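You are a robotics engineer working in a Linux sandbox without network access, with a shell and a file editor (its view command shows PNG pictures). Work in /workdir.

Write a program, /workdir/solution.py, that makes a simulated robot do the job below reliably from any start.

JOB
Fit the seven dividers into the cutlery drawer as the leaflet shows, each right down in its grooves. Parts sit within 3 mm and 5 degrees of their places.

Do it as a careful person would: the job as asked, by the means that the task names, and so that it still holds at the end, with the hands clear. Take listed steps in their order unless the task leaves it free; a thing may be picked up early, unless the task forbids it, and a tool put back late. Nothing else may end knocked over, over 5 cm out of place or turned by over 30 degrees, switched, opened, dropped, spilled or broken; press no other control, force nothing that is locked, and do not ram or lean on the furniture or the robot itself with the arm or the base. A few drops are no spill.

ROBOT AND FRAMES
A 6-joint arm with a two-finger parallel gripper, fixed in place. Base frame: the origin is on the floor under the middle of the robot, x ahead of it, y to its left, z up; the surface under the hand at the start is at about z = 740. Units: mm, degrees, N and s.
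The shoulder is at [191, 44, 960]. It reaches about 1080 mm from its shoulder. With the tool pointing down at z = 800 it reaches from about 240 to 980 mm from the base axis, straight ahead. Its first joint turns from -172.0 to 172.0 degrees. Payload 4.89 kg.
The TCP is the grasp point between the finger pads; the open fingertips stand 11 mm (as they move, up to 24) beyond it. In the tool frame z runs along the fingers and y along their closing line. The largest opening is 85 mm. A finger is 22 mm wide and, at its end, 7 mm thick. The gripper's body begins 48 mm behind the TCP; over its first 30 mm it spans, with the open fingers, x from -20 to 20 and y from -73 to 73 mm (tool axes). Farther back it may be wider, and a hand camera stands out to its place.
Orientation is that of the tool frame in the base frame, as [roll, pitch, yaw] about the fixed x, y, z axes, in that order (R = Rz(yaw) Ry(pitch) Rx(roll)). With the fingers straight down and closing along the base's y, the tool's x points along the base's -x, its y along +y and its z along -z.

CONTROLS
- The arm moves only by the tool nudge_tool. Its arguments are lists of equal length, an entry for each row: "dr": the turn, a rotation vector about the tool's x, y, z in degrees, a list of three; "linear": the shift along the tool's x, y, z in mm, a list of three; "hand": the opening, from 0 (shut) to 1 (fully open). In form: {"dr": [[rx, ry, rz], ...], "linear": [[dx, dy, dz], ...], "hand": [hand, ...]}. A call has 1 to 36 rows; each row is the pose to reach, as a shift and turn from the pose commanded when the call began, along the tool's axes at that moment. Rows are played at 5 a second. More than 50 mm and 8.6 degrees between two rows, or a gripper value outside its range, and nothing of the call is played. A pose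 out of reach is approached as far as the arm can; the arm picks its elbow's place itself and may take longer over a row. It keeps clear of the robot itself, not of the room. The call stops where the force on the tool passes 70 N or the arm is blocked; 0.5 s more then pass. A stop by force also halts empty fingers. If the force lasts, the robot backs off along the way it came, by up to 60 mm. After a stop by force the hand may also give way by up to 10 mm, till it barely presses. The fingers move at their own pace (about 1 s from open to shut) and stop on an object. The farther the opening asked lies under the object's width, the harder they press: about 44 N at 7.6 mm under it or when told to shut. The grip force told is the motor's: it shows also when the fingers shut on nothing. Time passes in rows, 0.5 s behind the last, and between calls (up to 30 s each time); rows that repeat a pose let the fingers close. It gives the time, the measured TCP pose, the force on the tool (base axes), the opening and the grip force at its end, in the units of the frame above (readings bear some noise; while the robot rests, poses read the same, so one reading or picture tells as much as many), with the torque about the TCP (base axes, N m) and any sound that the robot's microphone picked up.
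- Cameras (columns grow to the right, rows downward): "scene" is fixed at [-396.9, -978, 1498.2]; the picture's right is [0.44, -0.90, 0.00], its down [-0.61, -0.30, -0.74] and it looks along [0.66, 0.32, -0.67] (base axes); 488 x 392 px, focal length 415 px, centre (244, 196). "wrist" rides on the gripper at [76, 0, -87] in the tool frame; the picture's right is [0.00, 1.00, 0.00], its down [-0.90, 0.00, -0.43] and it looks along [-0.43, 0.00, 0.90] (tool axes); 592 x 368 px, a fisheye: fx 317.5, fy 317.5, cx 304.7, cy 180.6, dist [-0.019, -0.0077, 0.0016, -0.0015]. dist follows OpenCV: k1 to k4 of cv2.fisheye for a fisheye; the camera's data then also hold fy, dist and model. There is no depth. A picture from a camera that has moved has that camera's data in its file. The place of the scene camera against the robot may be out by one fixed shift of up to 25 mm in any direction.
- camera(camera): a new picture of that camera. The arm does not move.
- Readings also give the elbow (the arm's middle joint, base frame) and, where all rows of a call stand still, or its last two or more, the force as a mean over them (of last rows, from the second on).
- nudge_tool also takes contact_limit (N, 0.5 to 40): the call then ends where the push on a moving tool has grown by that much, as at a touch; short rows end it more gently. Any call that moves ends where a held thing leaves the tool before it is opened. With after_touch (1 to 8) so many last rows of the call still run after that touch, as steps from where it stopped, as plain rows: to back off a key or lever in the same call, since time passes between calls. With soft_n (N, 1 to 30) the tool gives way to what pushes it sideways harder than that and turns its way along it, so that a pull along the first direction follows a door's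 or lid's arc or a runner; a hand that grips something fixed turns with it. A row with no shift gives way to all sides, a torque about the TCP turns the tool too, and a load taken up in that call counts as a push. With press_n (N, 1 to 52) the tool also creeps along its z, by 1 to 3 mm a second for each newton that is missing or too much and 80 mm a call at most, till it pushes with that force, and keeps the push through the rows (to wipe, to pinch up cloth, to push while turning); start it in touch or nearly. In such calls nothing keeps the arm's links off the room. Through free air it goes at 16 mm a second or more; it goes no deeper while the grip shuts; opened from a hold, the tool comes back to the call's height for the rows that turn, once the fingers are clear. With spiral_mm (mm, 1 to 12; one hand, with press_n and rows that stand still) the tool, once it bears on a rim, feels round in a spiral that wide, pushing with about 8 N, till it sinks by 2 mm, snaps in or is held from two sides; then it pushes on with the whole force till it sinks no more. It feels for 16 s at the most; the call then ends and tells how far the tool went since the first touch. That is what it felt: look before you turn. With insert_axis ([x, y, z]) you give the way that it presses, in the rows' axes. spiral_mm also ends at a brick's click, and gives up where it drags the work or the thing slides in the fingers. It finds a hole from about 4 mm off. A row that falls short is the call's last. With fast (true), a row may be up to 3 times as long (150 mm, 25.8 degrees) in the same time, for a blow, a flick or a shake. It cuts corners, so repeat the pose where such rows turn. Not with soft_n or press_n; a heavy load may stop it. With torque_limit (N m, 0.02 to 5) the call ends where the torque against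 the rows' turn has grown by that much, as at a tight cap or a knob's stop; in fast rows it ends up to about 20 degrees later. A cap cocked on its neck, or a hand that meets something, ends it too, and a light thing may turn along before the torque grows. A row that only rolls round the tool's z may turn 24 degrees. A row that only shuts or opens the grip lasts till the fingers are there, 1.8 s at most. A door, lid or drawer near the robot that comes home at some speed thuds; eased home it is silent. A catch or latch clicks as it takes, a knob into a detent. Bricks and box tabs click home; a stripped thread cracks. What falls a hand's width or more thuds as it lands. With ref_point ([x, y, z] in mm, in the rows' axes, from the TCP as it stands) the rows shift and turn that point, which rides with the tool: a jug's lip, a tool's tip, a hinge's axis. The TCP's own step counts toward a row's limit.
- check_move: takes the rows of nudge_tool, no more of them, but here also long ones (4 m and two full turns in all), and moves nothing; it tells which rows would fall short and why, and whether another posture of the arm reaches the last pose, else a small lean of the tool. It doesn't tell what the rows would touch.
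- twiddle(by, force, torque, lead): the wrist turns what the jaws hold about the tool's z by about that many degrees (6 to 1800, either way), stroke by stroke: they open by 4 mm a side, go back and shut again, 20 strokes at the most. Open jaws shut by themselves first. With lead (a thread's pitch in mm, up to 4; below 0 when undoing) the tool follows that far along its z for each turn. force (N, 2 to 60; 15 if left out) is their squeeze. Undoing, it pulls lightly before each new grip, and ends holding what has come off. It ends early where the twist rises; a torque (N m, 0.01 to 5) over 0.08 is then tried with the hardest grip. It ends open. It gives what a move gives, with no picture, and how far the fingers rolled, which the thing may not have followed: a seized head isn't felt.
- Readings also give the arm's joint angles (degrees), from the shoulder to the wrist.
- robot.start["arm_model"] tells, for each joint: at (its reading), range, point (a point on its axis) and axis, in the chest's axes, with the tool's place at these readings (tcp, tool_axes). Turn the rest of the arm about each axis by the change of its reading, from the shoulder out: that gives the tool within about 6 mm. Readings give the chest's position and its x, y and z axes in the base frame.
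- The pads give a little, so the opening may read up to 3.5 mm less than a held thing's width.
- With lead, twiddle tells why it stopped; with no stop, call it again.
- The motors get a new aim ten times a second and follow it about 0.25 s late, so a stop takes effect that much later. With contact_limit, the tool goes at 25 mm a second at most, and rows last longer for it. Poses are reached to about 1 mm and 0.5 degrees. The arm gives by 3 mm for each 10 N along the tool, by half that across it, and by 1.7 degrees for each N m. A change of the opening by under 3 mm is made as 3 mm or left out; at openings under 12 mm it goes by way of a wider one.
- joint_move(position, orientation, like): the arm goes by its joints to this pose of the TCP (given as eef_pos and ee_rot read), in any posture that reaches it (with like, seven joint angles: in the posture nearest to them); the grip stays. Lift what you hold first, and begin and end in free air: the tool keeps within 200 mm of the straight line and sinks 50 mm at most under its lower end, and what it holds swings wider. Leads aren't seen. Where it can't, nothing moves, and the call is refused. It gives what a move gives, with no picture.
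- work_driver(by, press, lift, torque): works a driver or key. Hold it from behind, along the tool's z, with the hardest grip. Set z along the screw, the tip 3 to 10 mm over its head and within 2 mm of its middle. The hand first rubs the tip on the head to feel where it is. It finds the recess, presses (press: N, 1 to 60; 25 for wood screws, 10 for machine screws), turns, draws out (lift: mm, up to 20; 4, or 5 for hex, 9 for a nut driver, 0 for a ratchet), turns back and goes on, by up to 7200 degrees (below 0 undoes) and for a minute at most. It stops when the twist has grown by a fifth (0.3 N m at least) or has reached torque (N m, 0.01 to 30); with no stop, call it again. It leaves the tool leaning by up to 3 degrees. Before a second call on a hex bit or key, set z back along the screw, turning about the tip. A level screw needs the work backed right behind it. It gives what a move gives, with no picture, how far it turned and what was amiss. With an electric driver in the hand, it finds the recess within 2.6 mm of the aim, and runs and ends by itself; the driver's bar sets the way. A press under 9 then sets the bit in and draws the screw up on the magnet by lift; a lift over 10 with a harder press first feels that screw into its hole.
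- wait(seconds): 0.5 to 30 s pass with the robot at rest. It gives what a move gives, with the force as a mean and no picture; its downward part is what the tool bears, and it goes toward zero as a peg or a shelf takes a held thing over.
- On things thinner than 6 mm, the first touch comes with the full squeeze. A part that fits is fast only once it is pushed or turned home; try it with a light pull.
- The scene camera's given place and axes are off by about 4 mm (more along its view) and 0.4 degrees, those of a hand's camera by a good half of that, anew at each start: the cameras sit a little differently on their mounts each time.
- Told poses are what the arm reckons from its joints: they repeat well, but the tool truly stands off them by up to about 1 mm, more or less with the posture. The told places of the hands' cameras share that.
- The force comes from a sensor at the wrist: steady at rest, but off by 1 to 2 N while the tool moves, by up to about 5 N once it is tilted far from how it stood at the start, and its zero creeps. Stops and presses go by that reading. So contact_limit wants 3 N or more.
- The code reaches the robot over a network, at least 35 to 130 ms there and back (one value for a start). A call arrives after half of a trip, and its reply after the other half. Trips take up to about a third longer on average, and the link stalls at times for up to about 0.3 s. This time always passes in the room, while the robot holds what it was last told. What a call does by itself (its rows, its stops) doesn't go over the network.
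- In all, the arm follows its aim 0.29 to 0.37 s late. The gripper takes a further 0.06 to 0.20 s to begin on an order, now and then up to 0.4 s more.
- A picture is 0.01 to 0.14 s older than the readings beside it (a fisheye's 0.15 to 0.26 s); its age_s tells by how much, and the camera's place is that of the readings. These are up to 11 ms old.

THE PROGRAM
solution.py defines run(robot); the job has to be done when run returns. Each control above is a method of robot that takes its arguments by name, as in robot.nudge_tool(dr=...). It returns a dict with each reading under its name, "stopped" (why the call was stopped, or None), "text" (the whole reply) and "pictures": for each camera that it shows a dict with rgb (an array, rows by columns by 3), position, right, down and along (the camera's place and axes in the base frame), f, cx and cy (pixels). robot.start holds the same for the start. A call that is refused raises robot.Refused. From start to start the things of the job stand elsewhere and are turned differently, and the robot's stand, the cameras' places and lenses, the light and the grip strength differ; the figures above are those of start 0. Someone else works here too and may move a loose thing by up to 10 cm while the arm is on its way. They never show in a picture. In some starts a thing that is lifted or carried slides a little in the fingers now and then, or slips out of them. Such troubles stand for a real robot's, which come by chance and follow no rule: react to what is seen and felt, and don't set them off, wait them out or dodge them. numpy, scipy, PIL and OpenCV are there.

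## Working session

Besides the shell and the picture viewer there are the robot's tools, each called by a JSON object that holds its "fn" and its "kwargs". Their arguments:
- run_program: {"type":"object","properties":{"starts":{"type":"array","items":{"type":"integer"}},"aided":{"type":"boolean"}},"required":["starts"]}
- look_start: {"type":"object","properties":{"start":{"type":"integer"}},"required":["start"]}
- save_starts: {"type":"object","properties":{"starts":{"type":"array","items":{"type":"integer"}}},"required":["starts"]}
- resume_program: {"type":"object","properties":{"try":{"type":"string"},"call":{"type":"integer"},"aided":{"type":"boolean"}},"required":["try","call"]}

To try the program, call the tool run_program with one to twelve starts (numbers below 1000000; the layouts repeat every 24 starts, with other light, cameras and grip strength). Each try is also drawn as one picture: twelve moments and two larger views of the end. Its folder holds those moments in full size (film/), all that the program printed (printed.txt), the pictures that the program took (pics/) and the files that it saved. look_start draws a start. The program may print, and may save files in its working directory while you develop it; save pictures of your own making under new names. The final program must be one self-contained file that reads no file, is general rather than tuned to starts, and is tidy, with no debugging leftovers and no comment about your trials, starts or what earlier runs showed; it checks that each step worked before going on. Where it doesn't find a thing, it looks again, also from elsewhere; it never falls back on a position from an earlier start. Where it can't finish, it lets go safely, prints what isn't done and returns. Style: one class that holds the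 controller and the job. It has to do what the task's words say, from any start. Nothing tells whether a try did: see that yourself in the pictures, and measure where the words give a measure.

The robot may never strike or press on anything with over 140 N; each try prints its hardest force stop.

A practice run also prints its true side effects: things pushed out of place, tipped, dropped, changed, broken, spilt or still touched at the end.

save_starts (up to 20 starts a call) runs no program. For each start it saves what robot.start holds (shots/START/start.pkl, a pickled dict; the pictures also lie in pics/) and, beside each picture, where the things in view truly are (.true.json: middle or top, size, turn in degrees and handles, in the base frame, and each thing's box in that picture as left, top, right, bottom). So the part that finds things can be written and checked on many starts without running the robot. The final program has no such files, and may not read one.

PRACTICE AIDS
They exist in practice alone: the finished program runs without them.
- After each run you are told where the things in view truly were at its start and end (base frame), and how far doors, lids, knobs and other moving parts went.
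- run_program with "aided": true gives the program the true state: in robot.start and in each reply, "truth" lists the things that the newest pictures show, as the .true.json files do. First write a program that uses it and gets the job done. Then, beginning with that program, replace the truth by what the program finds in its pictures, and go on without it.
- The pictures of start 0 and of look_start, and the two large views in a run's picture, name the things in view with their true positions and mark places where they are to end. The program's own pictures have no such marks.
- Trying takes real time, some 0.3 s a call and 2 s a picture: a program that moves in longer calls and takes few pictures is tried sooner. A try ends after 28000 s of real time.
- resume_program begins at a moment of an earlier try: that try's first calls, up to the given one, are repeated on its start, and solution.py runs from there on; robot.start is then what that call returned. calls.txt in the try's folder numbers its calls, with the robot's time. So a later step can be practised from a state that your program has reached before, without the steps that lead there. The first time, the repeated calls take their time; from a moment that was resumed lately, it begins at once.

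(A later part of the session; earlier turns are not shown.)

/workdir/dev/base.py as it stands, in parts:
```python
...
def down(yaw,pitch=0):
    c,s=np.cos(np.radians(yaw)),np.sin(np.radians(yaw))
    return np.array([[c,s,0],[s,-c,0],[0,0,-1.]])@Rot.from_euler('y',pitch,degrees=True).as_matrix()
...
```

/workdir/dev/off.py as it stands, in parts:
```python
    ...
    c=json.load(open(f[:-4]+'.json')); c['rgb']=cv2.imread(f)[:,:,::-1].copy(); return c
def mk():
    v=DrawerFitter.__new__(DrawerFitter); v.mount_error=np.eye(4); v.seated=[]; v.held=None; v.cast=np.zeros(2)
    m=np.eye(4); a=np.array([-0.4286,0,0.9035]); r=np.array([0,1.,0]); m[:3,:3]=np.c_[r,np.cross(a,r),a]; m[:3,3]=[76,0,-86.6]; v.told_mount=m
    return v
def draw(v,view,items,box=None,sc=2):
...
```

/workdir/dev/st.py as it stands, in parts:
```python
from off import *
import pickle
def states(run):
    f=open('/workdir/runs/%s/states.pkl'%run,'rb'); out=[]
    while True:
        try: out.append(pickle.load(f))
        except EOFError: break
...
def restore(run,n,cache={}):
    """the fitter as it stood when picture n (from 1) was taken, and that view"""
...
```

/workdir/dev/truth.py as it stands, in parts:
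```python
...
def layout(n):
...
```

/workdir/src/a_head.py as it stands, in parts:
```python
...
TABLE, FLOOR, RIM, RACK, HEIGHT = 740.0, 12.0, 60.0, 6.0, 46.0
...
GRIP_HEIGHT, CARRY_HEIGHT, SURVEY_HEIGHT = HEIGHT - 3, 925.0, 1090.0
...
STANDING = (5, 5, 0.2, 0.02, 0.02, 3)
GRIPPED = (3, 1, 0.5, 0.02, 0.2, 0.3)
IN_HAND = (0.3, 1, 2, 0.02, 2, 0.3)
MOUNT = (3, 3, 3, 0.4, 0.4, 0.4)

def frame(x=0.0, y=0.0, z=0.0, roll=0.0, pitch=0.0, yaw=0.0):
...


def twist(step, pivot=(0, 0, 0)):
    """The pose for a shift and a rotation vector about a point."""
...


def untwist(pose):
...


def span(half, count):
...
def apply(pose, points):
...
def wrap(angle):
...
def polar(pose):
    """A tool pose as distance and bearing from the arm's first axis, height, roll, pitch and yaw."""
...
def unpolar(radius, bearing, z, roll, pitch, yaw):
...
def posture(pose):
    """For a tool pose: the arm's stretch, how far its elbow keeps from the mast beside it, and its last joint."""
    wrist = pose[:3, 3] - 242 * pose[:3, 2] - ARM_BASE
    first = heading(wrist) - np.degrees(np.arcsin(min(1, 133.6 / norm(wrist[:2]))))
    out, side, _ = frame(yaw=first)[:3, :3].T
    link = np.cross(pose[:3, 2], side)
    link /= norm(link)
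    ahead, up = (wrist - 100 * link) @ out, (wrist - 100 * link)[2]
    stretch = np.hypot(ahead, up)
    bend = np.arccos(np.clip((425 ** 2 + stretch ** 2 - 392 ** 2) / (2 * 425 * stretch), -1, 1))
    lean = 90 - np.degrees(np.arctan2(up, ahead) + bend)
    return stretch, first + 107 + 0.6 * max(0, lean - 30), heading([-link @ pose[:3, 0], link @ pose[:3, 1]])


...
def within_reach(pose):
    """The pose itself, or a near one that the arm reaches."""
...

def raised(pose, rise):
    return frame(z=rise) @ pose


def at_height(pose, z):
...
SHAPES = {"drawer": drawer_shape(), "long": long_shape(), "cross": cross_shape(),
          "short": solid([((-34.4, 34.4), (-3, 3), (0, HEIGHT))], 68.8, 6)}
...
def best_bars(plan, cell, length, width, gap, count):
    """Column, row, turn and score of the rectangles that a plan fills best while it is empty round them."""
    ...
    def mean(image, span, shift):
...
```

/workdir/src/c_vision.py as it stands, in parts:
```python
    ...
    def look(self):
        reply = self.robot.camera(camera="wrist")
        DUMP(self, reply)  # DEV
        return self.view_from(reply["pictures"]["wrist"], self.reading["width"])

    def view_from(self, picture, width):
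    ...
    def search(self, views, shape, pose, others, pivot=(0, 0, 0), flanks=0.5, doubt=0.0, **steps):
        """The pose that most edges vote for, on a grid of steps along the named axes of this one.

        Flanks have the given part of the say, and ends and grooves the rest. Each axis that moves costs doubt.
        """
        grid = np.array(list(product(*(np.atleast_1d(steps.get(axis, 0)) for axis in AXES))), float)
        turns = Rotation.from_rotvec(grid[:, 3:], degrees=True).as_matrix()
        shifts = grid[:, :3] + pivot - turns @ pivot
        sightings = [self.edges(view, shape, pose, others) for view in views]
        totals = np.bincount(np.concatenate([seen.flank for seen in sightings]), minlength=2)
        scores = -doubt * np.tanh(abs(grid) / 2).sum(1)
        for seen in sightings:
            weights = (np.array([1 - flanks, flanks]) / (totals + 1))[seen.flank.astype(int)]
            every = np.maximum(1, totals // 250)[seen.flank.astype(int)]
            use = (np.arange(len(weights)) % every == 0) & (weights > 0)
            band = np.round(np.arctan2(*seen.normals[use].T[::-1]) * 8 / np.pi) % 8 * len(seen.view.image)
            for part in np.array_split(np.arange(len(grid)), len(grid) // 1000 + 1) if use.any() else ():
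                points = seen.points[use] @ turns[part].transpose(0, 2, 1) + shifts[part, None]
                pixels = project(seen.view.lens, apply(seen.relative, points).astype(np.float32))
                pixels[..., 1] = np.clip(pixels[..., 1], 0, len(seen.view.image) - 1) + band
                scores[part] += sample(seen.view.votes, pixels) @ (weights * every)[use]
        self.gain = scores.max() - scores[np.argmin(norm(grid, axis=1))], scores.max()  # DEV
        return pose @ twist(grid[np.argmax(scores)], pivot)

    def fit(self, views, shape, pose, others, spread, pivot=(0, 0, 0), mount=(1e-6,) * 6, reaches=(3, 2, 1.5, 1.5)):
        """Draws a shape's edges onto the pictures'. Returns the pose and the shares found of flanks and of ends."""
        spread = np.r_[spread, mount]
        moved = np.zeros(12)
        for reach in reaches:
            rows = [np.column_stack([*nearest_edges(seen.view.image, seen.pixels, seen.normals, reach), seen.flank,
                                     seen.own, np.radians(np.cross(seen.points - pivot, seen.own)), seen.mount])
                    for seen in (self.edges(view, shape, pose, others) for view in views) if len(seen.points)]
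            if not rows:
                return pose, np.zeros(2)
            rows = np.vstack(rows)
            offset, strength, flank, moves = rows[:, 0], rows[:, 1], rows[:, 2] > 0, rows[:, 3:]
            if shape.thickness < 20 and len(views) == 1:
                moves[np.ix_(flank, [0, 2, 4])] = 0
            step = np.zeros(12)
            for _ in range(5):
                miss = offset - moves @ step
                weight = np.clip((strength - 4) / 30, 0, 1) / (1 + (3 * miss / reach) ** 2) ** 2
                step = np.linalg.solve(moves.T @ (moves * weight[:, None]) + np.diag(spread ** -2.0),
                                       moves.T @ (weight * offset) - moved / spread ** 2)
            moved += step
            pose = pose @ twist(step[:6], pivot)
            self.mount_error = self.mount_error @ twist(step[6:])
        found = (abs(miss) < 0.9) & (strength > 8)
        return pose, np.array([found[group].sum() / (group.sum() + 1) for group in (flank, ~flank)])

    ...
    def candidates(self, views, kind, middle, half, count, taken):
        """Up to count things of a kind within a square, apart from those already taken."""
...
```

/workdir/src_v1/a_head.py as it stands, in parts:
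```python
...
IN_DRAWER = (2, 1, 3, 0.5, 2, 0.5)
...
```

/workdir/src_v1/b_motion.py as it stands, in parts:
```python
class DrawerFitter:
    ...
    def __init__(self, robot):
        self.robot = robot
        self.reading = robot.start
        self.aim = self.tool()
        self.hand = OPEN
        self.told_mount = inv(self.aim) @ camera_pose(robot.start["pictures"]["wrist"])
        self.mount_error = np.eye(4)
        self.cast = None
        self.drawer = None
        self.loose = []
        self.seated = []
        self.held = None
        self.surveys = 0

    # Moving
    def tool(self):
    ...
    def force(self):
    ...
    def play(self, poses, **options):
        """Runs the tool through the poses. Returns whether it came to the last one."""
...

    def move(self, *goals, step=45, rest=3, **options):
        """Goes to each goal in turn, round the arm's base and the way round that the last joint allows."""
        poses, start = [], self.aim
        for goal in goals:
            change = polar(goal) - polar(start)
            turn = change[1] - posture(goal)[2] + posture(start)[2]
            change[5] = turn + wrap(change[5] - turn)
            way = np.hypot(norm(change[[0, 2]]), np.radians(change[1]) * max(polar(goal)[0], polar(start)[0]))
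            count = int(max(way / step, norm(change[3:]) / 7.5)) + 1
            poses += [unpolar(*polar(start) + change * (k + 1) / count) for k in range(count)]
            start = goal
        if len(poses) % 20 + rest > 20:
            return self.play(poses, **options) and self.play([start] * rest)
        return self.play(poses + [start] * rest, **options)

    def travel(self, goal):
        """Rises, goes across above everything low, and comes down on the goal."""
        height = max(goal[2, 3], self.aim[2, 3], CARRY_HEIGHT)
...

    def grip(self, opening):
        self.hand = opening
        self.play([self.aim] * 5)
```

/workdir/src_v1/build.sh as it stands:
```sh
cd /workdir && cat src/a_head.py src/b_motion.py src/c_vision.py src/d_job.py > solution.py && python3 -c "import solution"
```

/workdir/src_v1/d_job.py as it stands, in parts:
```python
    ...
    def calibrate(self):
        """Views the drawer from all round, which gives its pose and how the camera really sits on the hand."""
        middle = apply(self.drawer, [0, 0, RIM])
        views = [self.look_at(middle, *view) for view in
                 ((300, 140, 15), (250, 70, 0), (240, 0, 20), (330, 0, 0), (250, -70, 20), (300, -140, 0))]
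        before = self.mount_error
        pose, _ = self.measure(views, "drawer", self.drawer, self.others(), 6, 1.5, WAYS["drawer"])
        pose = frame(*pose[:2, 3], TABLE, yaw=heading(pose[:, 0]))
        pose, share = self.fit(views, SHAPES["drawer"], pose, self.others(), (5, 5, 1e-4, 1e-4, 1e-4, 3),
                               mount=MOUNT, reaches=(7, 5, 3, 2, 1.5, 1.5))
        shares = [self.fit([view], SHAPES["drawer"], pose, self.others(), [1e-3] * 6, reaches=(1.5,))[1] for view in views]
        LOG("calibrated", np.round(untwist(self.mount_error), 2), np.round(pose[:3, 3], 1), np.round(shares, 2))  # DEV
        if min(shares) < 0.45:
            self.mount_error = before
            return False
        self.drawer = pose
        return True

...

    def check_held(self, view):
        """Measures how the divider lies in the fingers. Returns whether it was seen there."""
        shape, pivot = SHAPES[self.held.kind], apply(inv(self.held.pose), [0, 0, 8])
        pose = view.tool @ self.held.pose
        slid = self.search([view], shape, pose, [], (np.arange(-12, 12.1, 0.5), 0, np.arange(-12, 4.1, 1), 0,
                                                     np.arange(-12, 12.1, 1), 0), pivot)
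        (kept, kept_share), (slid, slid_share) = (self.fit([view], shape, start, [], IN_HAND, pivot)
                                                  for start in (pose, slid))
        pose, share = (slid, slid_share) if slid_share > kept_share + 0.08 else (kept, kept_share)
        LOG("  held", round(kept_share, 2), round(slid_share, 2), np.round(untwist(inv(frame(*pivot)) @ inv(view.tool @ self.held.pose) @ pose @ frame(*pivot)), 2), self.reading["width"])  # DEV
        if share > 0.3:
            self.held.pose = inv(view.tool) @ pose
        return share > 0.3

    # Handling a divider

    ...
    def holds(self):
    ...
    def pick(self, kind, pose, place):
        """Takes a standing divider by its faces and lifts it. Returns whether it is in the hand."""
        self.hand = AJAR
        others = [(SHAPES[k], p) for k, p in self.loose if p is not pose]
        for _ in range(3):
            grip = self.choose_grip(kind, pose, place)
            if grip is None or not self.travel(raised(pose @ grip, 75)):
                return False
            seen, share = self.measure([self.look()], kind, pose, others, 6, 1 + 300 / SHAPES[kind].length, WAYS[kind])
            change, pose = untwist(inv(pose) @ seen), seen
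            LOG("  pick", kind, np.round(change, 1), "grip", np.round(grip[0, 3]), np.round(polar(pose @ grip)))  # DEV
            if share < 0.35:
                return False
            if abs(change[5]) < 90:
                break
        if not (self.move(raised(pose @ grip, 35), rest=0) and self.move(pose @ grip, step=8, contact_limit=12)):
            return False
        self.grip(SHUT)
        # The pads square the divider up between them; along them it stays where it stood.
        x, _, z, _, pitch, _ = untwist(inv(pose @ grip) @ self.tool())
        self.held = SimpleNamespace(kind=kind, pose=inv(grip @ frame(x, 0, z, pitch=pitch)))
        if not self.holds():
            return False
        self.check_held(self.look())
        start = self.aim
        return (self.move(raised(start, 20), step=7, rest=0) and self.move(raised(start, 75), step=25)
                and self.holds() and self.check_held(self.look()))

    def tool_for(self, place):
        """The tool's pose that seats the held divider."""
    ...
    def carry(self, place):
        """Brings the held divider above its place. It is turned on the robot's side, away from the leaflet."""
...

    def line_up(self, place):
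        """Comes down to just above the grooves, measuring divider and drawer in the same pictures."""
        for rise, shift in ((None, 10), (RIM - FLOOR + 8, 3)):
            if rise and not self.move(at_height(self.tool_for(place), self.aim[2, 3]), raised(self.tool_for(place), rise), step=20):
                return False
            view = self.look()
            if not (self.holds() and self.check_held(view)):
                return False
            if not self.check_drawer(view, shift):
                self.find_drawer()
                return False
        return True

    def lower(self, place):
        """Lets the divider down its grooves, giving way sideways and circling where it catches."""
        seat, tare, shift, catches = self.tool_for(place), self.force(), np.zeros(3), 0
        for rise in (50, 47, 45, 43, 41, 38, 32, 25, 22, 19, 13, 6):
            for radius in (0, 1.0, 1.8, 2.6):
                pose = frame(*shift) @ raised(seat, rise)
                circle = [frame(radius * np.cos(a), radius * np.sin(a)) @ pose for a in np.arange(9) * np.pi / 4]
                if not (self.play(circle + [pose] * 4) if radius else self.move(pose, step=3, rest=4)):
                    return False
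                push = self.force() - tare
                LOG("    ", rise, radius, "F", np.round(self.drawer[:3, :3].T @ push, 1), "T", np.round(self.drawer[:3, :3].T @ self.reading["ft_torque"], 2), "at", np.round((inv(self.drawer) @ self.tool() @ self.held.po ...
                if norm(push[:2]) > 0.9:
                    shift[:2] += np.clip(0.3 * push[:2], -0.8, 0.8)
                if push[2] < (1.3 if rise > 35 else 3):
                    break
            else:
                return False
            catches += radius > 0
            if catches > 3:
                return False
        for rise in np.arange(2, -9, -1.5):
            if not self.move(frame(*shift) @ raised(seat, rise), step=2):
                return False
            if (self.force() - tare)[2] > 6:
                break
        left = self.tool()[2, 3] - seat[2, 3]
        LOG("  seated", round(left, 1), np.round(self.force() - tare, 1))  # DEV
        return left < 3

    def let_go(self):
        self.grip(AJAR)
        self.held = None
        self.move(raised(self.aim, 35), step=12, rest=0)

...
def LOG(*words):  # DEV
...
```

```bash
cd /workdir && python3 - <<'E'
p='src/a_head.py'; s=open(p).read()
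s=s.replace("KV ** 2","7 ** 2").replace("KV = 6\n","")
s=s.replace("IN_HAND = (0.3, 1, 2, 0.02, 2, 0.3)\n","IN_HAND = (0.3, 0.5, 0.5, 0.02, 0.4, 0.3)\nIN_DRAWER = (1.5, 0.7, 4, 0.7, 1.5, 0.5)\n")
open(p,'w').write(s)

p='src/b_motion.py'; s=open(p).read()
s=s.replace('''                self.aim = self.tool()
                return False
        return True
''','''                self.aim = self.tool()
                return False
        return True

    def take_bearings(self):
        """At rest in free air the tool stands within half a step of its aim; any more is an error in the aim kept."""
        off = untwist(frame(*-self.aim[:3, 3]) @ self.tool() @ inv(self.aim) @ frame(*self.aim[:3, 3]))
        half_steps = np.array([0.7, 0.7, 0.7, 0.32, 0.32, 0.32])
        LOG("  off", np.round(off, 2))  # DEV
        self.aim = twist(off - np.clip(off, -half_steps, half_steps), self.aim[:3, 3]) @ self.aim
''')
a=s.index("    def move("); b=s.index("    def grip(")
s=s[:a]+'''    def move(self, *goals, step=45, rest=3, **options):
        """Goes to each goal in turn."""
        poses, start = [], self.aim
        for goal in goals:
            poses += path(start, goal, step)
            start = goal
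        if len(poses) % 20 + rest > 20:
            return self.play(poses, **options) and self.play([start] * rest)
        return self.play(poses + [start] * rest, **options)

    def travel(self, goal):
        """Rises, goes across above everything low, and comes down on the goal."""
        height = max(goal[2, 3], self.aim[2, 3], CARRY_HEIGHT)
        start, end = (within_reach(at_height(pose, height)) for pose in (self.aim, goal))
        return self.move(start, *map(within_reach, path(start, end, 85, 22)), goal)

'''+s[b:]
open(p,'w').write(s)

p='src/a_head.py'; s=open(p).read()
s=s.replace('''def raised(pose, rise):''','''def path(start, goal, step, turn=7.5):
    """Tool poses up to a goal, round the arm's base and the way round that the last joint allows."""
    change = polar(goal) - polar(start)
    twisting = change[1] - posture(goal)[2] + posture(start)[2]
    change[5] = twisting + wrap(change[5] - twisting)
    way = np.hypot(norm(change[[0, 2]]), np.radians(change[1]) * max(polar(goal)[0], polar(start)[0]))
    count = int(max(way / step, norm(change[3:]) / turn)) + 1
    return [unpolar(*polar(start) + change * (k + 1) / count) for k in range(count)]


def raised(pose, rise):''')
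s=s.replace("first + 107 +","first + 106 +")
open(p,'w').write(s)

p='src/c_vision.py'; s=open(p).read()
s=s.replace('''        reply = self.robot.camera(camera="wrist")
''','''        self.take_bearings()
        reply = self.robot.camera(camera="wrist")
''')
s=s.replace("        self.gain = scores.max() - scores[np.argmin(norm(grid, axis=1))], scores.max()  # DEV\n","")
open(p,'w').write(s)

p='src/d_job.py'; s=open(p).read()
s=s.replace('''        pose, share = self.fit(views, SHAPES["drawer"], pose, self.others(), (5, 5, 1e-4, 1e-4, 1e-4, 3),
                               mount=MOUNT, reaches=(7, 5, 3, 2, 1.5, 1.5))
        shares = [self.fit([view], SHAPES["drawer"], pose, self.others(), [1e-3] * 6, reaches=(1.5,))[1] for view in views]
''','''        pose, _ = self.fit(views, SHAPES["drawer"], pose, self.others(), (5, 5, 1e-4, 1e-4, 1e-4, 3),
                           mount=MOUNT, reaches=(7, 5, 3, 2, 1.5, 1.5))
        shares = [self.fit([view], SHAPES["drawer"], pose, self.others(), [1e-3] * 6, reaches=(1.5,))[1].mean()
                  for view in views]
''')
a=s.index("    def check_held("); b=s.index("    # Handling a divider")
s=s[:a]+'''    def check_held(self, view, spread=IN_HAND, **steps):
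        """Measures how the divider lies in the fingers, which may be off by these steps. Returns if it was seen."""
        shape, pivot = SHAPES[self.held.kind], apply(inv(self.held.pose), [0, 0, 17])
        pose = self.search([view], shape, view.tool @ self.held.pose, [], flanks=1, doubt=0.03, y=span(3.5, 29))
        pose = self.search([view], shape, pose, [], pivot, flanks=0.3, doubt=0.03, **steps)
        pose, shares = self.fit([view], shape, pose, [], spread, pivot, reaches=(1.5, 1.5))
        LOG("  held", *np.round(shares, 2), np.round(untwist(inv(frame(*pivot)) @ inv(view.tool @ self.held.pose) @ pose @ frame(*pivot)), 2), self.reading["width"])  # DEV
        if shares.min() > 0.35:
            self.held.pose = inv(view.tool) @ pose
        return shares.min() > 0.35

    def follow_held(self, view, touched=False):
        """A divider that is carried slides down in the fingers, if at all; one that has touched may have swung."""
        slides = dict(x=span(0.6, 5), z=np.arange(-20, 2.1, 1 / 3), pitch=span(0.8, 5))
        swings = dict(x=span(1.5, 7), z=np.arange(-10, 5.1, 0.5), pitch=span(12, 61))
        return self.holds() and (not touched and self.check_held(view, **slides) or self.check_held(view, **swings))

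    def is_seated(self, kind, place):
        """Looks at a divider's place from both sides, and tells whether it is there and right down."""
        above = within_reach(at_height(self.aim, CARRY_HEIGHT - 30))
        views = []
        for side in (-70, 70):
            self.move(at_height(self.aim, above[2, 3]), within_reach(above @ frame(y=side)))
            views.append(self.look())
        self.drawer, _ = self.fit(views, SHAPES["drawer"], self.drawer, self.others(), STANDING)
        shape, pose, others = SHAPES[kind], self.drawer @ place, self.others() + [(SHAPES["drawer"], self.drawer)]
        found = self.search(views, shape, pose, others, flanks=0.7, doubt=0.03, y=span(1, 5), z=np.arange(-1, 12, 0.5))
        found, shares = self.fit(views, shape, found, others, IN_DRAWER)
        tops = np.array([[-shape.length / 2, 0, HEIGHT], [shape.length / 2, 0, HEIGHT]])
        off = apply(inv(pose) @ found, tops) - tops
        LOG("  check", np.round(shares, 2), np.round(off.ravel(), 1))  # DEV
        return shares[0] > 0.4 and abs(off).max() < 2.7

'''+s[b:]
s=s.replace('''[self.look()], kind, pose, others, 6, 1 + 300''','''[self.look()], kind, pose, others, 8, 1 + 300''')
s=s.replace('''        self.check_held(self.look())
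        start = self.aim
        return (self.move(raised(start, 20), step=7, rest=0) and self.move(raised(start, 75), step=25)
                and self.holds() and self.check_held(self.look()))
''','''        self.check_held(self.look(), GRIPPED, x=span(4, 33))
        start = self.aim
        return self.move(raised(start, 20), step=7, rest=0) and self.move(raised(start, 75), step=25) and self.holds()
''')
s=s.replace("def line_up(self, place):","def line_up(self, place, touched):")
s=s.replace("if not (self.holds() and self.check_held(view)):","if not self.follow_held(view, touched and not rise):")
a=s.index("    def lower("); b=s.index("    def let_go(")
s=s[:a]+'''    def lower(self, place):
        """Lets the divider down its grooves, giving way sideways and circling where it catches."""
        seat, tare, shift, stuck = self.tool_for(place), self.force(), np.zeros(3), 0
        for rise in (51, 49, 47, 45, 43, 41, 38, 32, 26, 23, 20, 14):
            for radius in (0, 1.0, 1.8, 2.6):
                pose = frame(*shift) @ raised(seat, rise)
                circle = [frame(radius * np.cos(a), radius * np.sin(a)) @ pose for a in np.arange(9) * np.pi / 4]
                if not (self.play(circle + [pose] * 4) if radius else self.move(pose, step=3, rest=4)):
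                    return False
                push = self.force() - tare
                LOG("    ", rise, radius, "F", np.round(self.drawer[:3, :3].T @ push, 1), "T", np.round(self.drawer[:3, :3].T @ self.reading["ft_torque"], 2), "at", np.round((inv(self.drawer) @ self.tool() @ self.held.pose)[:3, 3] - place[:3, 3], 1))  # DEV
                if norm(push[:2]) > 0.9:
                    shift[:2] += np.clip(0.3 * push[:2], -0.8, 0.8)
                if push[2] < (1.2 if rise > 35 else 2.5):
                    break
            else:
                stuck += 1
                if stuck > 2 or push[2] > 8:
                    return False
        for rise in (8, 4, 2, 0, -1.5, -3, -4.5, -6, -8, -10):
            if not self.move(frame(*shift) @ raised(seat, rise), step=3):
                return False
            if (self.force() - tare)[2] > 6:
                break
        left = self.tool()[2, 3] - seat[2, 3]
        LOG("  seated", round(left, 1), np.round(self.force() - tare, 1), np.round(shift, 1))  # DEV
        return left < 6

'''+s[b:]
s=s.replace('''            for _ in range(5):
                if not self.holds():
                    break
                if self.carry(place) and self.line_up(place) and self.lower(place):
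                    self.let_go()
''','''            for attempt in range(5):
                if not self.holds():
                    break
                if self.carry(place) and self.line_up(place, attempt > 0) and self.lower(place):
                    self.let_go()
                    if not self.is_seated(kind, place):
                        LOG("NOT SEATED")  # DEV
''')
open(p,'w').write(s)
E
sh src/build.sh; cat > dev/sum.py <<'E'
import sys,glob,re
# short digest of the logs of one run number
def vec(l,k=0):
    return [float(x) for x in re.findall(r'\[([^\]]*)\]',l)[k].split()]
for d in sorted(glob.glob('/workdir/runs/%s_*'%sys.argv[1])):
    o=d.split('_')[-1][5:]+':'
    try: L=open(d+'/log.txt').read().split('\n')
    except FileNotFoundError: print(o,'no log'); continue
    pic=0
    for l in L:
        w=l.split()
        if l.startswith('====='): o+=' |%s'%w[1][0].upper()
        elif l.startswith('  pic '): pic=w[1]
        elif l.startswith('calibrated'): o+=' cal%.2f'%min(vec(l,-1))
        elif l.startswith('     ') and w[1]!='0': o+=' w'+w[0] if w[1]=='1.0' else '+'
        elif l.startswith('  seated'):
            v=vec(l,-1)
            if abs(float(w[1]))>1.8: o+=' s'+w[1]
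            if max(map(abs,v))>1.6: o+=' sh(%.1f %.1f)'%(v[0],v[1])
        elif l.startswith('  held'):
            v=vec(l)
            if max(map(abs,[v[0],v[2],v[4]]))>1.4 or min(float(w[1]),float(w[2]))<.45: o+=' held@%s(%s %s x%.1f z%.1f p%.1f)'%(pic,w[1],w[2],v[0],v[2],v[4])
        elif l.startswith('  drawer moved'):
            v=vec(l)
            if max(map(abs,v))>1.5: o+=' drawer(%.1f %.1f %.1f)'%(v[0],v[1],v[5])
        elif l.startswith('  check'):
            if vec(l)[0]<.55 or max(map(abs,vec(l,1)))>1.7: o+=' chk@%s'%pic+re.sub(r'\s+',' ',l[7:])
        elif l.startswith('  off'):
            v=vec(l)
            if max(map(abs,v[:3]))>1.3 or max(map(abs,v[3:]))>.5: o+=' off@%s'%pic
        elif l[:1].isupper(): o+=' <'+l[:60]+'>'
    print(o)
E
cd dev; sed -i 's/^def mk():/def mk():\n    solution.DUMP=lambda *a:None/' off.py; python3 - <<'E'
from st import *
# survey + calibration offline on run 017
for run in ('017_start28','017_start32','017_start35'):
    S,F=states(run); v,_=restore(run,1); views=[v.view_from(pic(f),85) for f in F[:7]]
    v.cast=np.median([view.tint[::8, ::8] for view in views], axis=(0, 1, 2)); t0=time.time()
    solution.LOG=lambda *a:print(*a,end=';') if 'meas' in a[0] else None
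    mid=np.array([300,-620,740.]); v.drawer=v.candidates(views,'drawer',mid,660,1,[])[0]; v.loose=[]
    for kind,m in (('long',2),('cross',1),('short',4)):
        v.loose+=[(kind,p) for p in v.candidates(views,kind,mid,660,m,[(SHAPES['drawer'],v.drawer)]+[(SHAPES[k],p) for k,p in v.loose])]
    print('\n',time.time()-t0,[ (k[0],np.round(min(norm(p[:2,3]-c) for kk,c,y in layout(int(run[-2:])) if kk==k),1)) for k,p in v.loose+[('drawer',v.drawer)]])
E
```

```text
  measure drawer [0.86 0.68];  measure long [0.66 0.79];  measure long [0.61 0.73];  measure cross [0.85];  measure short [0.82];  measure short [0.87];  measure short [0.84];  measure short [0.87];
 5.739053249359131 [('l', np.float64(3.6)), ('l', np.float64(3.5)), ('c', np.float64(3.6)), ('s', np.float64(2.6)), ('s', np.float64(2.4)), ('s', np.float64(1.5)), ('s', np.float64(3.1)), ('d', np.float64(3.4))]
  measure drawer [0.45 0.61];  measure long [0.56 0.64];  measure long [0.56 0.64];  measure cross [0.6];  measure short [0.6];  measure short [0.61];  measure short [0.5];  measure short [0.53];
 5.820656776428223 [('l', np.float64(5.5)), ('l', np.float64(6.4)), ('c', np.float64(5.4)), ('s', np.float64(5.7)), ('s', np.float64(5.1)), ('s', np.float64(5.3)), ('s', np.float64(3.8)), ('d', np.float64(5.8))]
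  measure drawer [0.55 0.82];  measure long [0.59 0.71];  measure long [0.62 0.75];  measure cross [0.78];  measure short [0.84];  measure short [0.74];  measure short [0.74];  measure short [0.86];
 5.520275831222534 [('l', np.float64(2.1)), ('l', np.float64(2.6)), ('c', np.float64(3.3)), ('s', np.float64(2.5)), ('s', np.float64(1.8)), ('s', np.float64(3.1)), ('s', np.float64(2.7)), ('d', np.float64(2.3))]
```

{"fn": "run_program", "kwargs": {"starts": [28,29,33,36,37,38,39,40], "aided": true}}

```text
start 28: the program ran to its end; ended at 522 s after 293 calls; force stops 0; side effects: none; picture: runs/018_start28/film.png
truly, at the start (base frame, mm): cutlery drawer middle [247.0, -558.0, 787.0], turned 43.0 degrees; long divider middle [74.0, -823.0, 769.0], turned -48.0 degrees; long divider middle [38.0, -855.0, 769.0], turned -48.0 degrees; cross divider middle [-62.0, -869.0, 769.0], turned -134.0 degrees; short divider middle [435.0, -209.0, 769.0], turned -154.0 degrees; short divider middle [483.0, -308.0, 769.0], turned -154.0 degrees; short divider middle [387.0, -233.0, 769.0], turned -154.0 degrees; short divider middle [434.0, -332.0, 769.0], turned -154.0 degrees
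truly, at the end (base frame, mm): cutlery drawer middle [247.0, -558.0, 787.0], turned 43.0 degrees; long divider middle [240.0, -513.0, 775.0], turned 43.0 degrees; long divider middle [291.0, -566.0, 775.0], turned 43.0 degrees; cross divider middle [316.0, -491.0, 775.0], turned -137.0 degrees; short divider middle [208.0, -493.0, 775.0], turned -137.0 degrees; short divider middle [222.0, -682.0, 775.0], turned -137.0 degrees; short divider middle [121.0, -576.0, 775.0], turned -137.0 degrees; short divider middle [215.0, -588.0, 775.0], turned -136.0 degrees; leaflet middle [532.0, -818.0, 873.0], turned -138.0 degrees; divider rack middle [56.0, -839.0, 749.0], turned -138.0 degrees; divider rack middle [435.0, -270.0, 749.0], turned -154.0 degrees

start 29: the program ran to its end; ended at 536 s after 298 calls; force stops 0; side effects: none; picture: runs/018_start29/film.png
truly, at the start (base frame, mm): cutlery drawer middle [403.0, -572.0, 787.0], turned -130.0 degrees; long divider middle [222.0, -803.0, 769.0], turned -47.0 degrees; long divider middle [187.0, -835.0, 769.0], turned -47.0 degrees; cross divider middle [102.0, -889.0, 769.0], turned -137.0 degrees; short divider middle [702.0, -334.0, 769.0], turned -146.0 degrees; short divider middle [763.0, -426.0, 769.0], turned -146.0 degrees; short divider middle [657.0, -364.0, 769.0], turned -146.0 degrees; short divider middle [718.0, -456.0, 769.0], turned -146.0 degrees
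truly, at the end (base frame, mm): cutlery drawer middle [403.0, -572.0, 787.0], turned -130.0 degrees; long divider middle [414.0, -616.0, 775.0], turned -130.0 degrees; long divider middle [358.0, -569.0, 775.0], turned -130.0 degrees; cross divider middle [341.0, -646.0, 775.0], turned -130.0 degrees; short divider middle [448.0, -631.0, 775.0], turned -130.0 degrees; short divider middle [413.0, -445.0, 775.0], turned -130.0 degrees; short divider middle [526.0, -540.0, 775.0], turned -130.0 degrees; short divider middle [431.0, -539.0, 775.0], turned -130.0 degrees; leaflet middle [599.0, -830.0, 873.0], turned -132.0 degrees; divider rack middle [204.0, -819.0, 749.0], turned -137.0 degrees

start 33: the program ran to its end; ended at 521 s after 291 calls; force stops 0; side effects: none; picture: runs/018_start33/film.png
truly, at the start (base frame, mm): cutlery drawer middle [283.0, -670.0, 787.0], turned -125.0 degrees; long divider middle [65.0, -870.0, 769.0], turned -51.0 degrees; long divider middle [28.0, -901.0, 769.0], turned -51.0 degrees; cross divider middle [-105.0, -917.0, 769.0], turned -141.0 degrees; short divider middle [500.0, -389.0, 769.0], turned -140.0 degrees; short divider middle [571.0, -472.0, 769.0], turned -140.0 degrees; short divider middle [459.0, -424.0, 769.0], turned -140.0 degrees; short divider middle [530.0, -507.0, 769.0], turned -140.0 degrees; divider rack middle [47.0, -885.0, 749.0], turned -141.0 degrees
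truly, at the end (base frame, mm): cutlery drawer middle [283.0, -670.0, 787.0], turned -125.0 degrees; long divider middle [298.0, -712.0, 775.0], turned -125.0 degrees; long divider middle [238.0, -670.0, 775.0], turned -125.0 degrees; cross divider middle [227.0, -748.0, 775.0], turned -125.0 degrees; short divider middle [334.0, -726.0, 775.0], turned -125.0 degrees; short divider middle [283.0, -542.0, 775.0], turned -125.0 degrees; short divider middle [403.0, -628.0, 775.0], turned -125.0 degrees; short divider middle [309.0, -634.0, 775.0], turned -125.0 degrees; leaflet middle [502.0, -871.0, 873.0], turned -139.0 degrees; divider rack middle [47.0, -885.0, 749.0], turned -141.0 degrees

start 36: the program ran to its end; ended at 632 s after 288 calls; force stops 0; side effects: none; picture: runs/018_start36/film.png
truly, at the start (base frame, mm): cutlery drawer middle [385.0, -528.0, 787.0], turned -135.0 degrees; long divider middle [170.0, -754.0, 769.0], turned -49.0 degrees; long divider middle [133.0, -785.0, 769.0], turned -49.0 degrees; cross divider middle [-22.0, -793.0, 769.0], turned -140.0 degrees; short divider middle [570.0, -234.0, 769.0], turned -111.0 degrees; short divider middle [672.0, -273.0, 769.0], turned -111.0 degrees; short divider middle [550.0, -284.0, 769.0], turned -111.0 degrees; short divider middle [653.0, -324.0, 769.0], turned -111.0 degrees; divider rack middle [611.0, -279.0, 749.0], turned -111.0 degrees
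truly, at the end (base frame, mm): cutlery drawer middle [385.0, -528.0, 787.0], turned -136.0 degrees; long divider middle [341.0, -519.0, 775.0], turned 44.0 degrees; long divider middle [392.0, -572.0, 775.0], turned 44.0 degrees; cross divider middle [416.0, -497.0, 775.0], turned -136.0 degrees; short divider middle [215.0, -583.0, 787.0], turned -136.0 degrees; short divider middle [672.0, -273.0, 769.0], turned -111.0 degrees; short divider middle [550.0, -284.0, 769.0], turned -111.0 degrees; short divider middle [653.0, -324.0, 769.0], turned -111.0 degrees; leaflet middle [692.0, -744.0, 873.0], turned -136.0 degrees; divider rack middle [151.0, -770.0, 749.0], turned -139.0 degrees
Not done: short

start 37: the program ran to its end; ended at 579 s after 308 calls; force stops 0; side effects: none; picture: runs/018_start37/film.png
truly, at the start (base frame, mm): cutlery drawer middle [347.0, -593.0, 787.0], turned -147.0 degrees; long divider middle [101.0, -786.0, 769.0], turned -46.0 degrees; long divider middle [66.0, -820.0, 769.0], turned -46.0 degrees; cross divider middle [8.0, -932.0, 769.0], turned -164.0 degrees; short divider middle [512.0, -216.0, 769.0], turned -152.0 degrees; short divider middle [563.0, -313.0, 769.0], turned -152.0 degrees; short divider middle [465.0, -241.0, 769.0], turned -152.0 degrees; short divider middle [515.0, -338.0, 769.0], turned -152.0 degrees
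truly, at the end (base frame, mm): cutlery drawer middle [347.0, -593.0, 787.0], turned -147.0 degrees; long divider middle [344.0, -638.0, 775.0], turned -147.0 degrees; long divider middle [305.0, -576.0, 775.0], turned -147.0 degrees; cross divider middle [266.0, -645.0, 775.0], turned -147.0 degrees; short divider middle [373.0, -663.0, 775.0], turned -147.0 degrees; short divider middle [394.0, -474.0, 775.0], turned -147.0 degrees; short divider middle [473.0, -597.0, 775.0], turned -147.0 degrees; short divider middle [383.0, -569.0, 775.0], turned -147.0 degrees; leaflet middle [623.0, -811.0, 873.0], turned -129.0 degrees; divider rack middle [84.0, -802.0, 749.0], turned -136.0 degrees

start 38: the program ran to its end; ended at 521 s after 292 calls; force stops 0; side effects: none; picture: runs/018_start38/film.png
truly, at the start (base frame, mm): cutlery drawer middle [238.0, -582.0, 787.0], turned -141.0 degrees; long divider middle [90.0, -834.0, 769.0], turned -48.0 degrees; long divider middle [54.0, -866.0, 769.0], turned -48.0 degrees; cross divider middle [-108.0, -864.0, 769.0], turned -168.0 degrees; short divider middle [535.0, -325.0, 769.0], turned -158.0 degrees; short divider middle [576.0, -427.0, 769.0], turned -158.0 degrees; short divider middle [485.0, -345.0, 769.0], turned -158.0 degrees; short divider middle [526.0, -447.0, 769.0], turned -158.0 degrees; divider rack middle [530.0, -386.0, 749.0], turned -158.0 degrees
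truly, at the end (base frame, mm): cutlery drawer middle [238.0, -582.0, 787.0], turned -141.0 degrees; long divider middle [240.0, -627.0, 775.0], turned -141.0 degrees; long divider middle [194.0, -570.0, 775.0], turned -141.0 degrees; cross divider middle [162.0, -641.0, 775.0], turned -141.0 degrees; short divider middle [271.0, -650.0, 775.0], turned -141.0 degrees; short divider middle [273.0, -460.0, 775.0], turned -141.0 degrees; short divider middle [364.0, -574.0, 775.0], turned -141.0 degrees; short divider middle [272.0, -555.0, 775.0], turned -141.0 degrees; divider rack middle [73.0, -849.0, 749.0], turned -138.0 degrees; leaflet middle [554.0, -807.0, 873.0], turned -148.0 degrees

start 39: the program ran to its end; ended at 591 s after 334 calls; force stops 0; side effects: none; picture: runs/018_start39/film.png
truly, at the start (base frame, mm): cutlery drawer middle [330.0, -654.0, 787.0], turned -135.0 degrees; long divider middle [161.0, -872.0, 769.0], turned -47.0 degrees; long divider middle [126.0, -905.0, 769.0], turned -47.0 degrees; cross divider middle [63.0, -1005.0, 769.0], turned -159.0 degrees; short divider middle [532.0, -358.0, 769.0], turned -127.0 degrees; short divider middle [619.0, -425.0, 769.0], turned -127.0 degrees; short divider middle [499.0, -401.0, 769.0], turned -127.0 degrees; short divider middle [586.0, -468.0, 769.0], turned -127.0 degrees; divider rack middle [144.0, -889.0, 749.0], turned -137.0 degrees; divider rack middle [63.0, -1005.0, 749.0], turned -159.0 degrees
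truly, at the end (base frame, mm): cutlery drawer middle [330.0, -654.0, 787.0], turned -135.0 degrees; long divider middle [338.0, -698.0, 775.0], turned -135.0 degrees; long divider middle [285.0, -647.0, 775.0], turned -135.0 degrees; cross divider middle [262.0, -722.0, 775.0], turned -135.0 degrees; short divider middle [455.0, -632.0, 775.0], turned -135.0 degrees; short divider middle [352.0, -529.0, 775.0], turned -135.0 degrees; short divider middle [371.0, -717.0, 775.0], turned -135.0 degrees; short divider middle [361.0, -623.0, 775.0], turned -135.0 degrees; divider rack middle [144.0, -889.0, 749.0], turned -137.0 degrees; leaflet middle [637.0, -837.0, 873.0], turned -137.0 degrees

start 40: the program ran to its end; ended at 531 s after 297 calls; force stops 0; side effects: none; picture: runs/018_start40/film.png
truly, at the start (base frame, mm): cutlery drawer middle [288.0, -636.0, 787.0], turned -141.0 degrees; long divider middle [122.0, -873.0, 769.0], turned -44.0 degrees; long divider middle [89.0, -907.0, 769.0], turned -44.0 degrees; cross divider middle [-46.0, -919.0, 769.0], turned -132.0 degrees; short divider middle [553.0, -314.0, 769.0], turned -169.0 degrees; short divider middle [574.0, -422.0, 769.0], turned -169.0 degrees; short divider middle [500.0, -324.0, 769.0], turned -169.0 degrees; short divider middle [521.0, -432.0, 769.0], turned -169.0 degrees; divider rack middle [537.0, -373.0, 749.0], turned -169.0 degrees
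truly, at the end (base frame, mm): cutlery drawer middle [288.0, -636.0, 787.0], turned -141.0 degrees; long divider middle [290.0, -681.0, 775.0], turned -141.0 degrees; long divider middle [244.0, -624.0, 775.0], turned -141.0 degrees; cross divider middle [213.0, -696.0, 775.0], turned -141.0 degrees; short divider middle [321.0, -702.0, 775.0], turned -141.0 degrees; short divider middle [321.0, -513.0, 775.0], turned -141.0 degrees; short divider middle [414.0, -626.0, 775.0], turned -140.0 degrees; short divider middle [321.0, -608.0, 775.0], turned -141.0 degrees; leaflet middle [508.0, -897.0, 873.0], turned -141.0 degrees; divider rack middle [105.0, -890.0, 749.0], turned -134.0 degrees
```

```bash
cd /workdir && python3 dev/sum.py 018
```

```text
28: cal0.87 |L |L |C w45 |S w45 w43 |S w43 |S w45 |S w45
29: cal0.85 |L w45 |L w45 |C |S w45+ |S |S |S w49 w47 w45 w43
33: cal0.88 |L w45 w43+ |L w43 w41 |C |S |S held@40(0.91 0.85 x-0.3 z-5.0 p-0.5) w45 |S held@46(0.88 0.92 x-0.0 z-5.8 p-0.6) |S
36: cal0.67 |L |L |C w47 w43 |S w47++ w45 w43++ w41++ <INSERT FAILED> held@37(0.73 0.92 x0.0 z0.0 p1.6) w47++ w45+ w43++ w41++ <INSERT FAILED> w47++ w45 w43++ w41++ w38++ <INSERT FAILED> held@41(0.57 0.83 x0.0 z0.6 p6.4) w47++ w45 w43++ w41++ <INSERT FAILED> held@43(0.61 0.92 x0.0 z0.1 p1.7) w47++ w45+ w43++ w41++ w38++ <INSERT FAILED>
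37: cal0.87 |L w47 w45 w43 w41+ w38+ |L w45++ w43 |C w47+ w43 |S held@34(0.84 0.83 x0.3 z2.1 p-0.0) drawer(0.6 2.4 0.3) held@35(0.75 0.92 x-0.5 z-2.3 p-0.8) w45 |S w45 |S w43 |S held@51(0.75 0.58 x-1.5 z-0.0 p-0.0) w45+ w43
38: cal0.83 |L w43 |L w43 chk@25 [0.92 0.6 ] [-0.4 0.1 0.3 -0.4 -0.1 1.9] |C |S |S w43 |S |S w45
39: cal0.62 |L |L chk@25 [0.8 0.73] [ 0.7 -0.3 1.3 0.7 0.6 -2.3] |C |S held@33(0.7 0.31 x-0.0 z-0.0 p-0.0) |S <PICK FAILED> drawer(-1.7 -1.2 -0.1) w45 |S |S <PICK FAILED> <PICK FAILED> drawer(-0.7 -2.7 -0.0) held@74(0.61 0.62 x0.6 z2.1 p0.4) w47 w45 s2.4
40: cal0.88 |L |L w45 |C w45 |S w43 |S w47 w45 |S w49 w43 |S w45
```

```bash
cd /workdir && for s in 36 39 37; do grep -m3 "measure drawer\|calibrated" runs/018_start$s/log.txt; done; grep -h -B6 -A1 "PICK FAILED" runs/018_start39/log.txt | cut -c1-150 | head -40; for d in runs/018_*; do grep -m2 "measure drawer" $d/log.txt | tr '\n' ' '; echo; done
```

```text
  measure drawer [0.46 0.48]
  measure drawer [0.39 0.42]
calibrated [2.42 1.49 6.31 0.07 0.02 0.24] [ 365.6 -546.2  740. ] [0.73 0.67 0.7  0.67 0.72 0.74]
  measure drawer [0.39 0.57]
  measure drawer [0.39 0.31]
calibrated [ 0.8   2.56 -0.95 -0.09 -0.02 -0.02] [ 312.2 -672.2  740. ] [0.67 0.82 0.83 0.83 0.81 0.62]
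  measure drawer [0.46 0.63]
  measure drawer [0.53 0.48]
calibrated [ 1.52  2.85 -0.43 -0.06  0.31 -0.39] [ 324.8 -607.3  740. ] [0.89 0.88 0.87 0.91 0.89 0.92]
  off [-0.13 -0.12  0.24  0.1  -0.01  0.09]
  pic 36
  off [-0.45  0.21  0.49  0.1  -0.01  0.09]
  pic 37
  check [0.75 0.47] [ 0.3 -0.3  1.1  0.3 -0.4  1. ]
===== short -10 73.6 311.9
PICK FAILED
  off [-0.53  0.06  0.04  0.06 -0.28  0.18]
--
  off [-0.29  0.25  0.12 -0.05  0.18 -0.02]
  pic 55
  off [ 0.22 -0.05  0.41  0.09  0.18 -0.02]
  pic 56
  check [0.92 0.71] [-0.1  0.2  0.9 -0.1 -0.   0.9]
===== short -130 -73.6 463.0
PICK FAILED
  off [-0.56  0.27  0.38  0.08 -0.26  0.08]
--
  off [-0.18 -0.37 -0.04 -0.05 -0.21 -0.12]
  pic 62
  off [0.05 0.13 0.04 0.06 0.16 0.28]
  pic 63
  measure drawer [0.44 0.64]
  candidate drawer 0.79 [ 312. -674.] -135
PICK FAILED
  off [-0.29  0.01  0.46  0.25 -0.08 -0.12]
  measure drawer [0.86 0.69]   measure drawer [0.49 0.42] 
  measure drawer [0.62 0.74]   measure drawer [0.57 0.51] 
  measure drawer [0.63 0.83]   measure drawer [0.61 0.52] 
  measure drawer [0.46 0.48]   measure drawer [0.39 0.42] 
  measure drawer [0.46 0.63]   measure drawer [0.53 0.48] 
  measure drawer [0.53 0.76]   measure drawer [0.61 0.48] 
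  measure drawer [0.39 0.57]   measure drawer [0.39 0.31] 
  measure drawer [0.58 0.74]   measure drawer [0.54 0.47] 
```

```bash
cd /workdir/dev; python3 - <<'E'
from st import *
ims=[]
for run,ns in (('018_start36',(3,9,11)),('018_start39',(8,9,11))):
    v,_=restore(run,15); row=[]
    for n in ns:
        _,view=restore(run,n); view.image=pic(states(run)[1][n-1])['rgb']
        row.append(draw(v,view,[(SHAPES['drawer'],v.drawer)],sc=1))
    ims.append(np.hstack(row))
cv2.imwrite('/tmp/a.png',np.vstack(ims))
E
```

```text
(no output)
```

View /tmp/a.png

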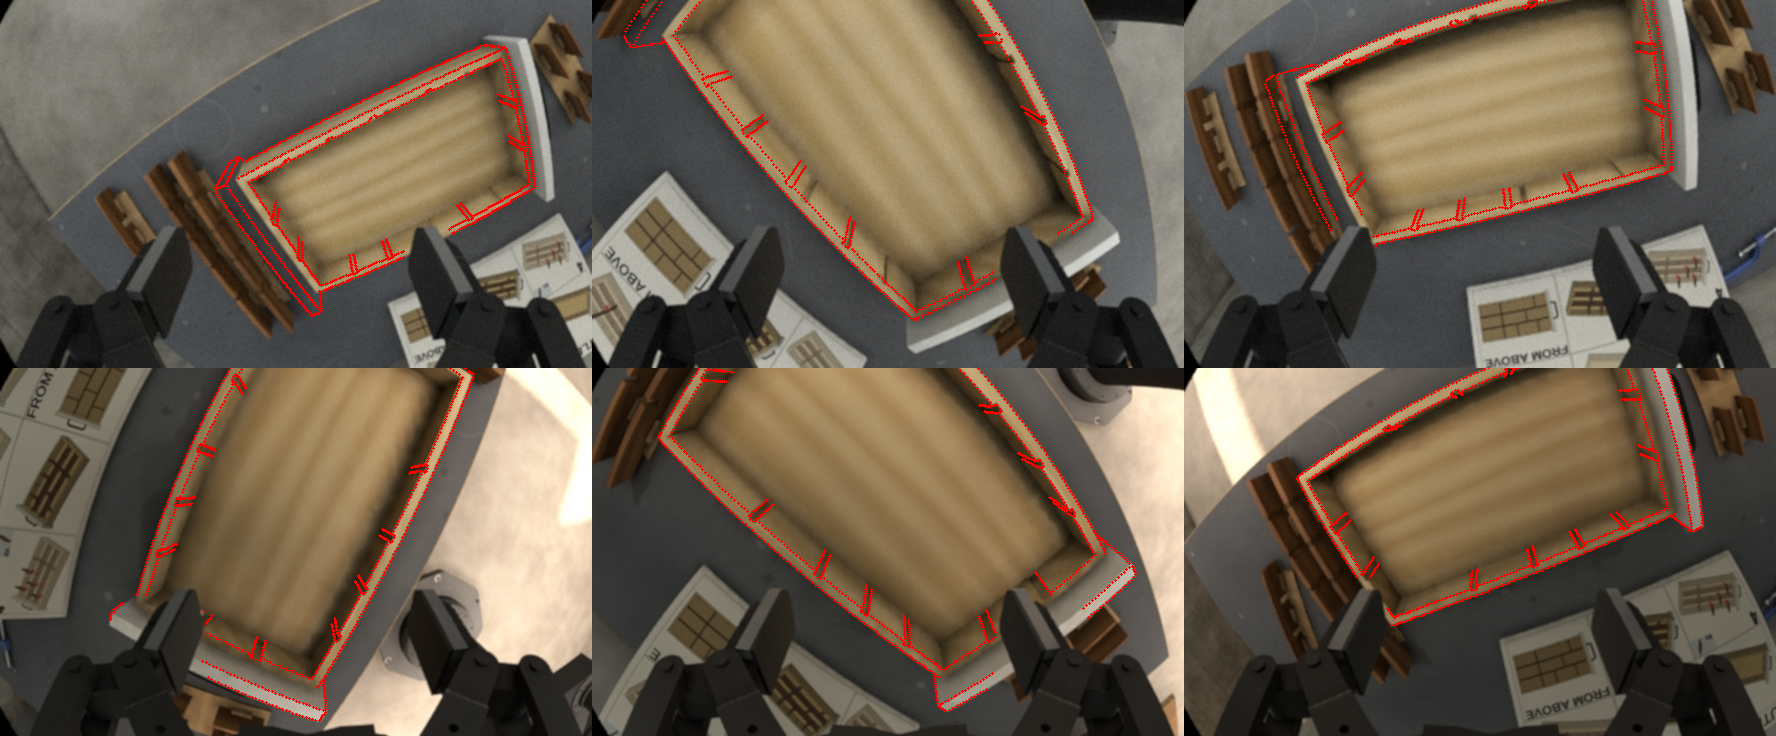

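```bash
cd /workdir; grep "candidate" runs/018_start39/log.txt | head -12; cd dev; python3 - <<'E'
from st import *
ims=[]
for run in ('018_start39','018_start36','017_start32'):
    S,F=states(run); v,_=restore(run,15); views=[v.view_from(pic(f),85) for f in F[:7]]
    mid=v.drawer[:3,3]
    plan,g=v.plan(views,mid,540,3,(24,36,48),'short')
    print(run,v.cast,[round(float(b[3]),2) for b in best_bars(plan,3,68.8,6,16,6)])
    t=views[0].tint-v.cast
    ims.append(np.vstack([cv2.resize(np.dstack([plan[::-1]*255]*3),(592,592)),pic(F[0])['rgb'][:,:,::-1],np.dstack([np.clip(t[...,0]*500,0,255)]*3)]))
cv2.imwrite('/tmp/a.png',np.hstack(ims))
E
```

```text
  candidate drawer 0.77 [ 308. -668.] -135
  candidate long 0.43 [ 126. -902.] -47
  candidate long 0.39 [ 161. -870.] -47
  candidate cross 0.51 [   62. -1001.] 110
  candidate short 0.32 [ 531. -357.] 142
  candidate drawer 0.79 [ 312. -674.] -135
  candidate short 0.5 [ 499. -400.] 142
  candidate short 0.34 [ 586. -467.] 142
  candidate drawer 0.79 [ 312. -674.] -135
  candidate drawer 0.77 [ 312. -674.] -135
  candidate short 0.32 [ 618. -424.] 142
018_start39 [0.11 0.14] [0.37, 0.36, 0.34, 0.33, 0.32, 0.31]
018_start36 [0.01 0.06] [0.79, 0.78, 0.77, 0.77, 0.59, 0.56]
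017_start32 [0.1  0.15] [0.59, 0.59, 0.5, 0.43, 0.42, 0.42][ WARN:0@3.175] global loadsave.cpp:1063 imwrite_ Unsupported depth image for selected encoder is fallbacked to CV_8U.
```

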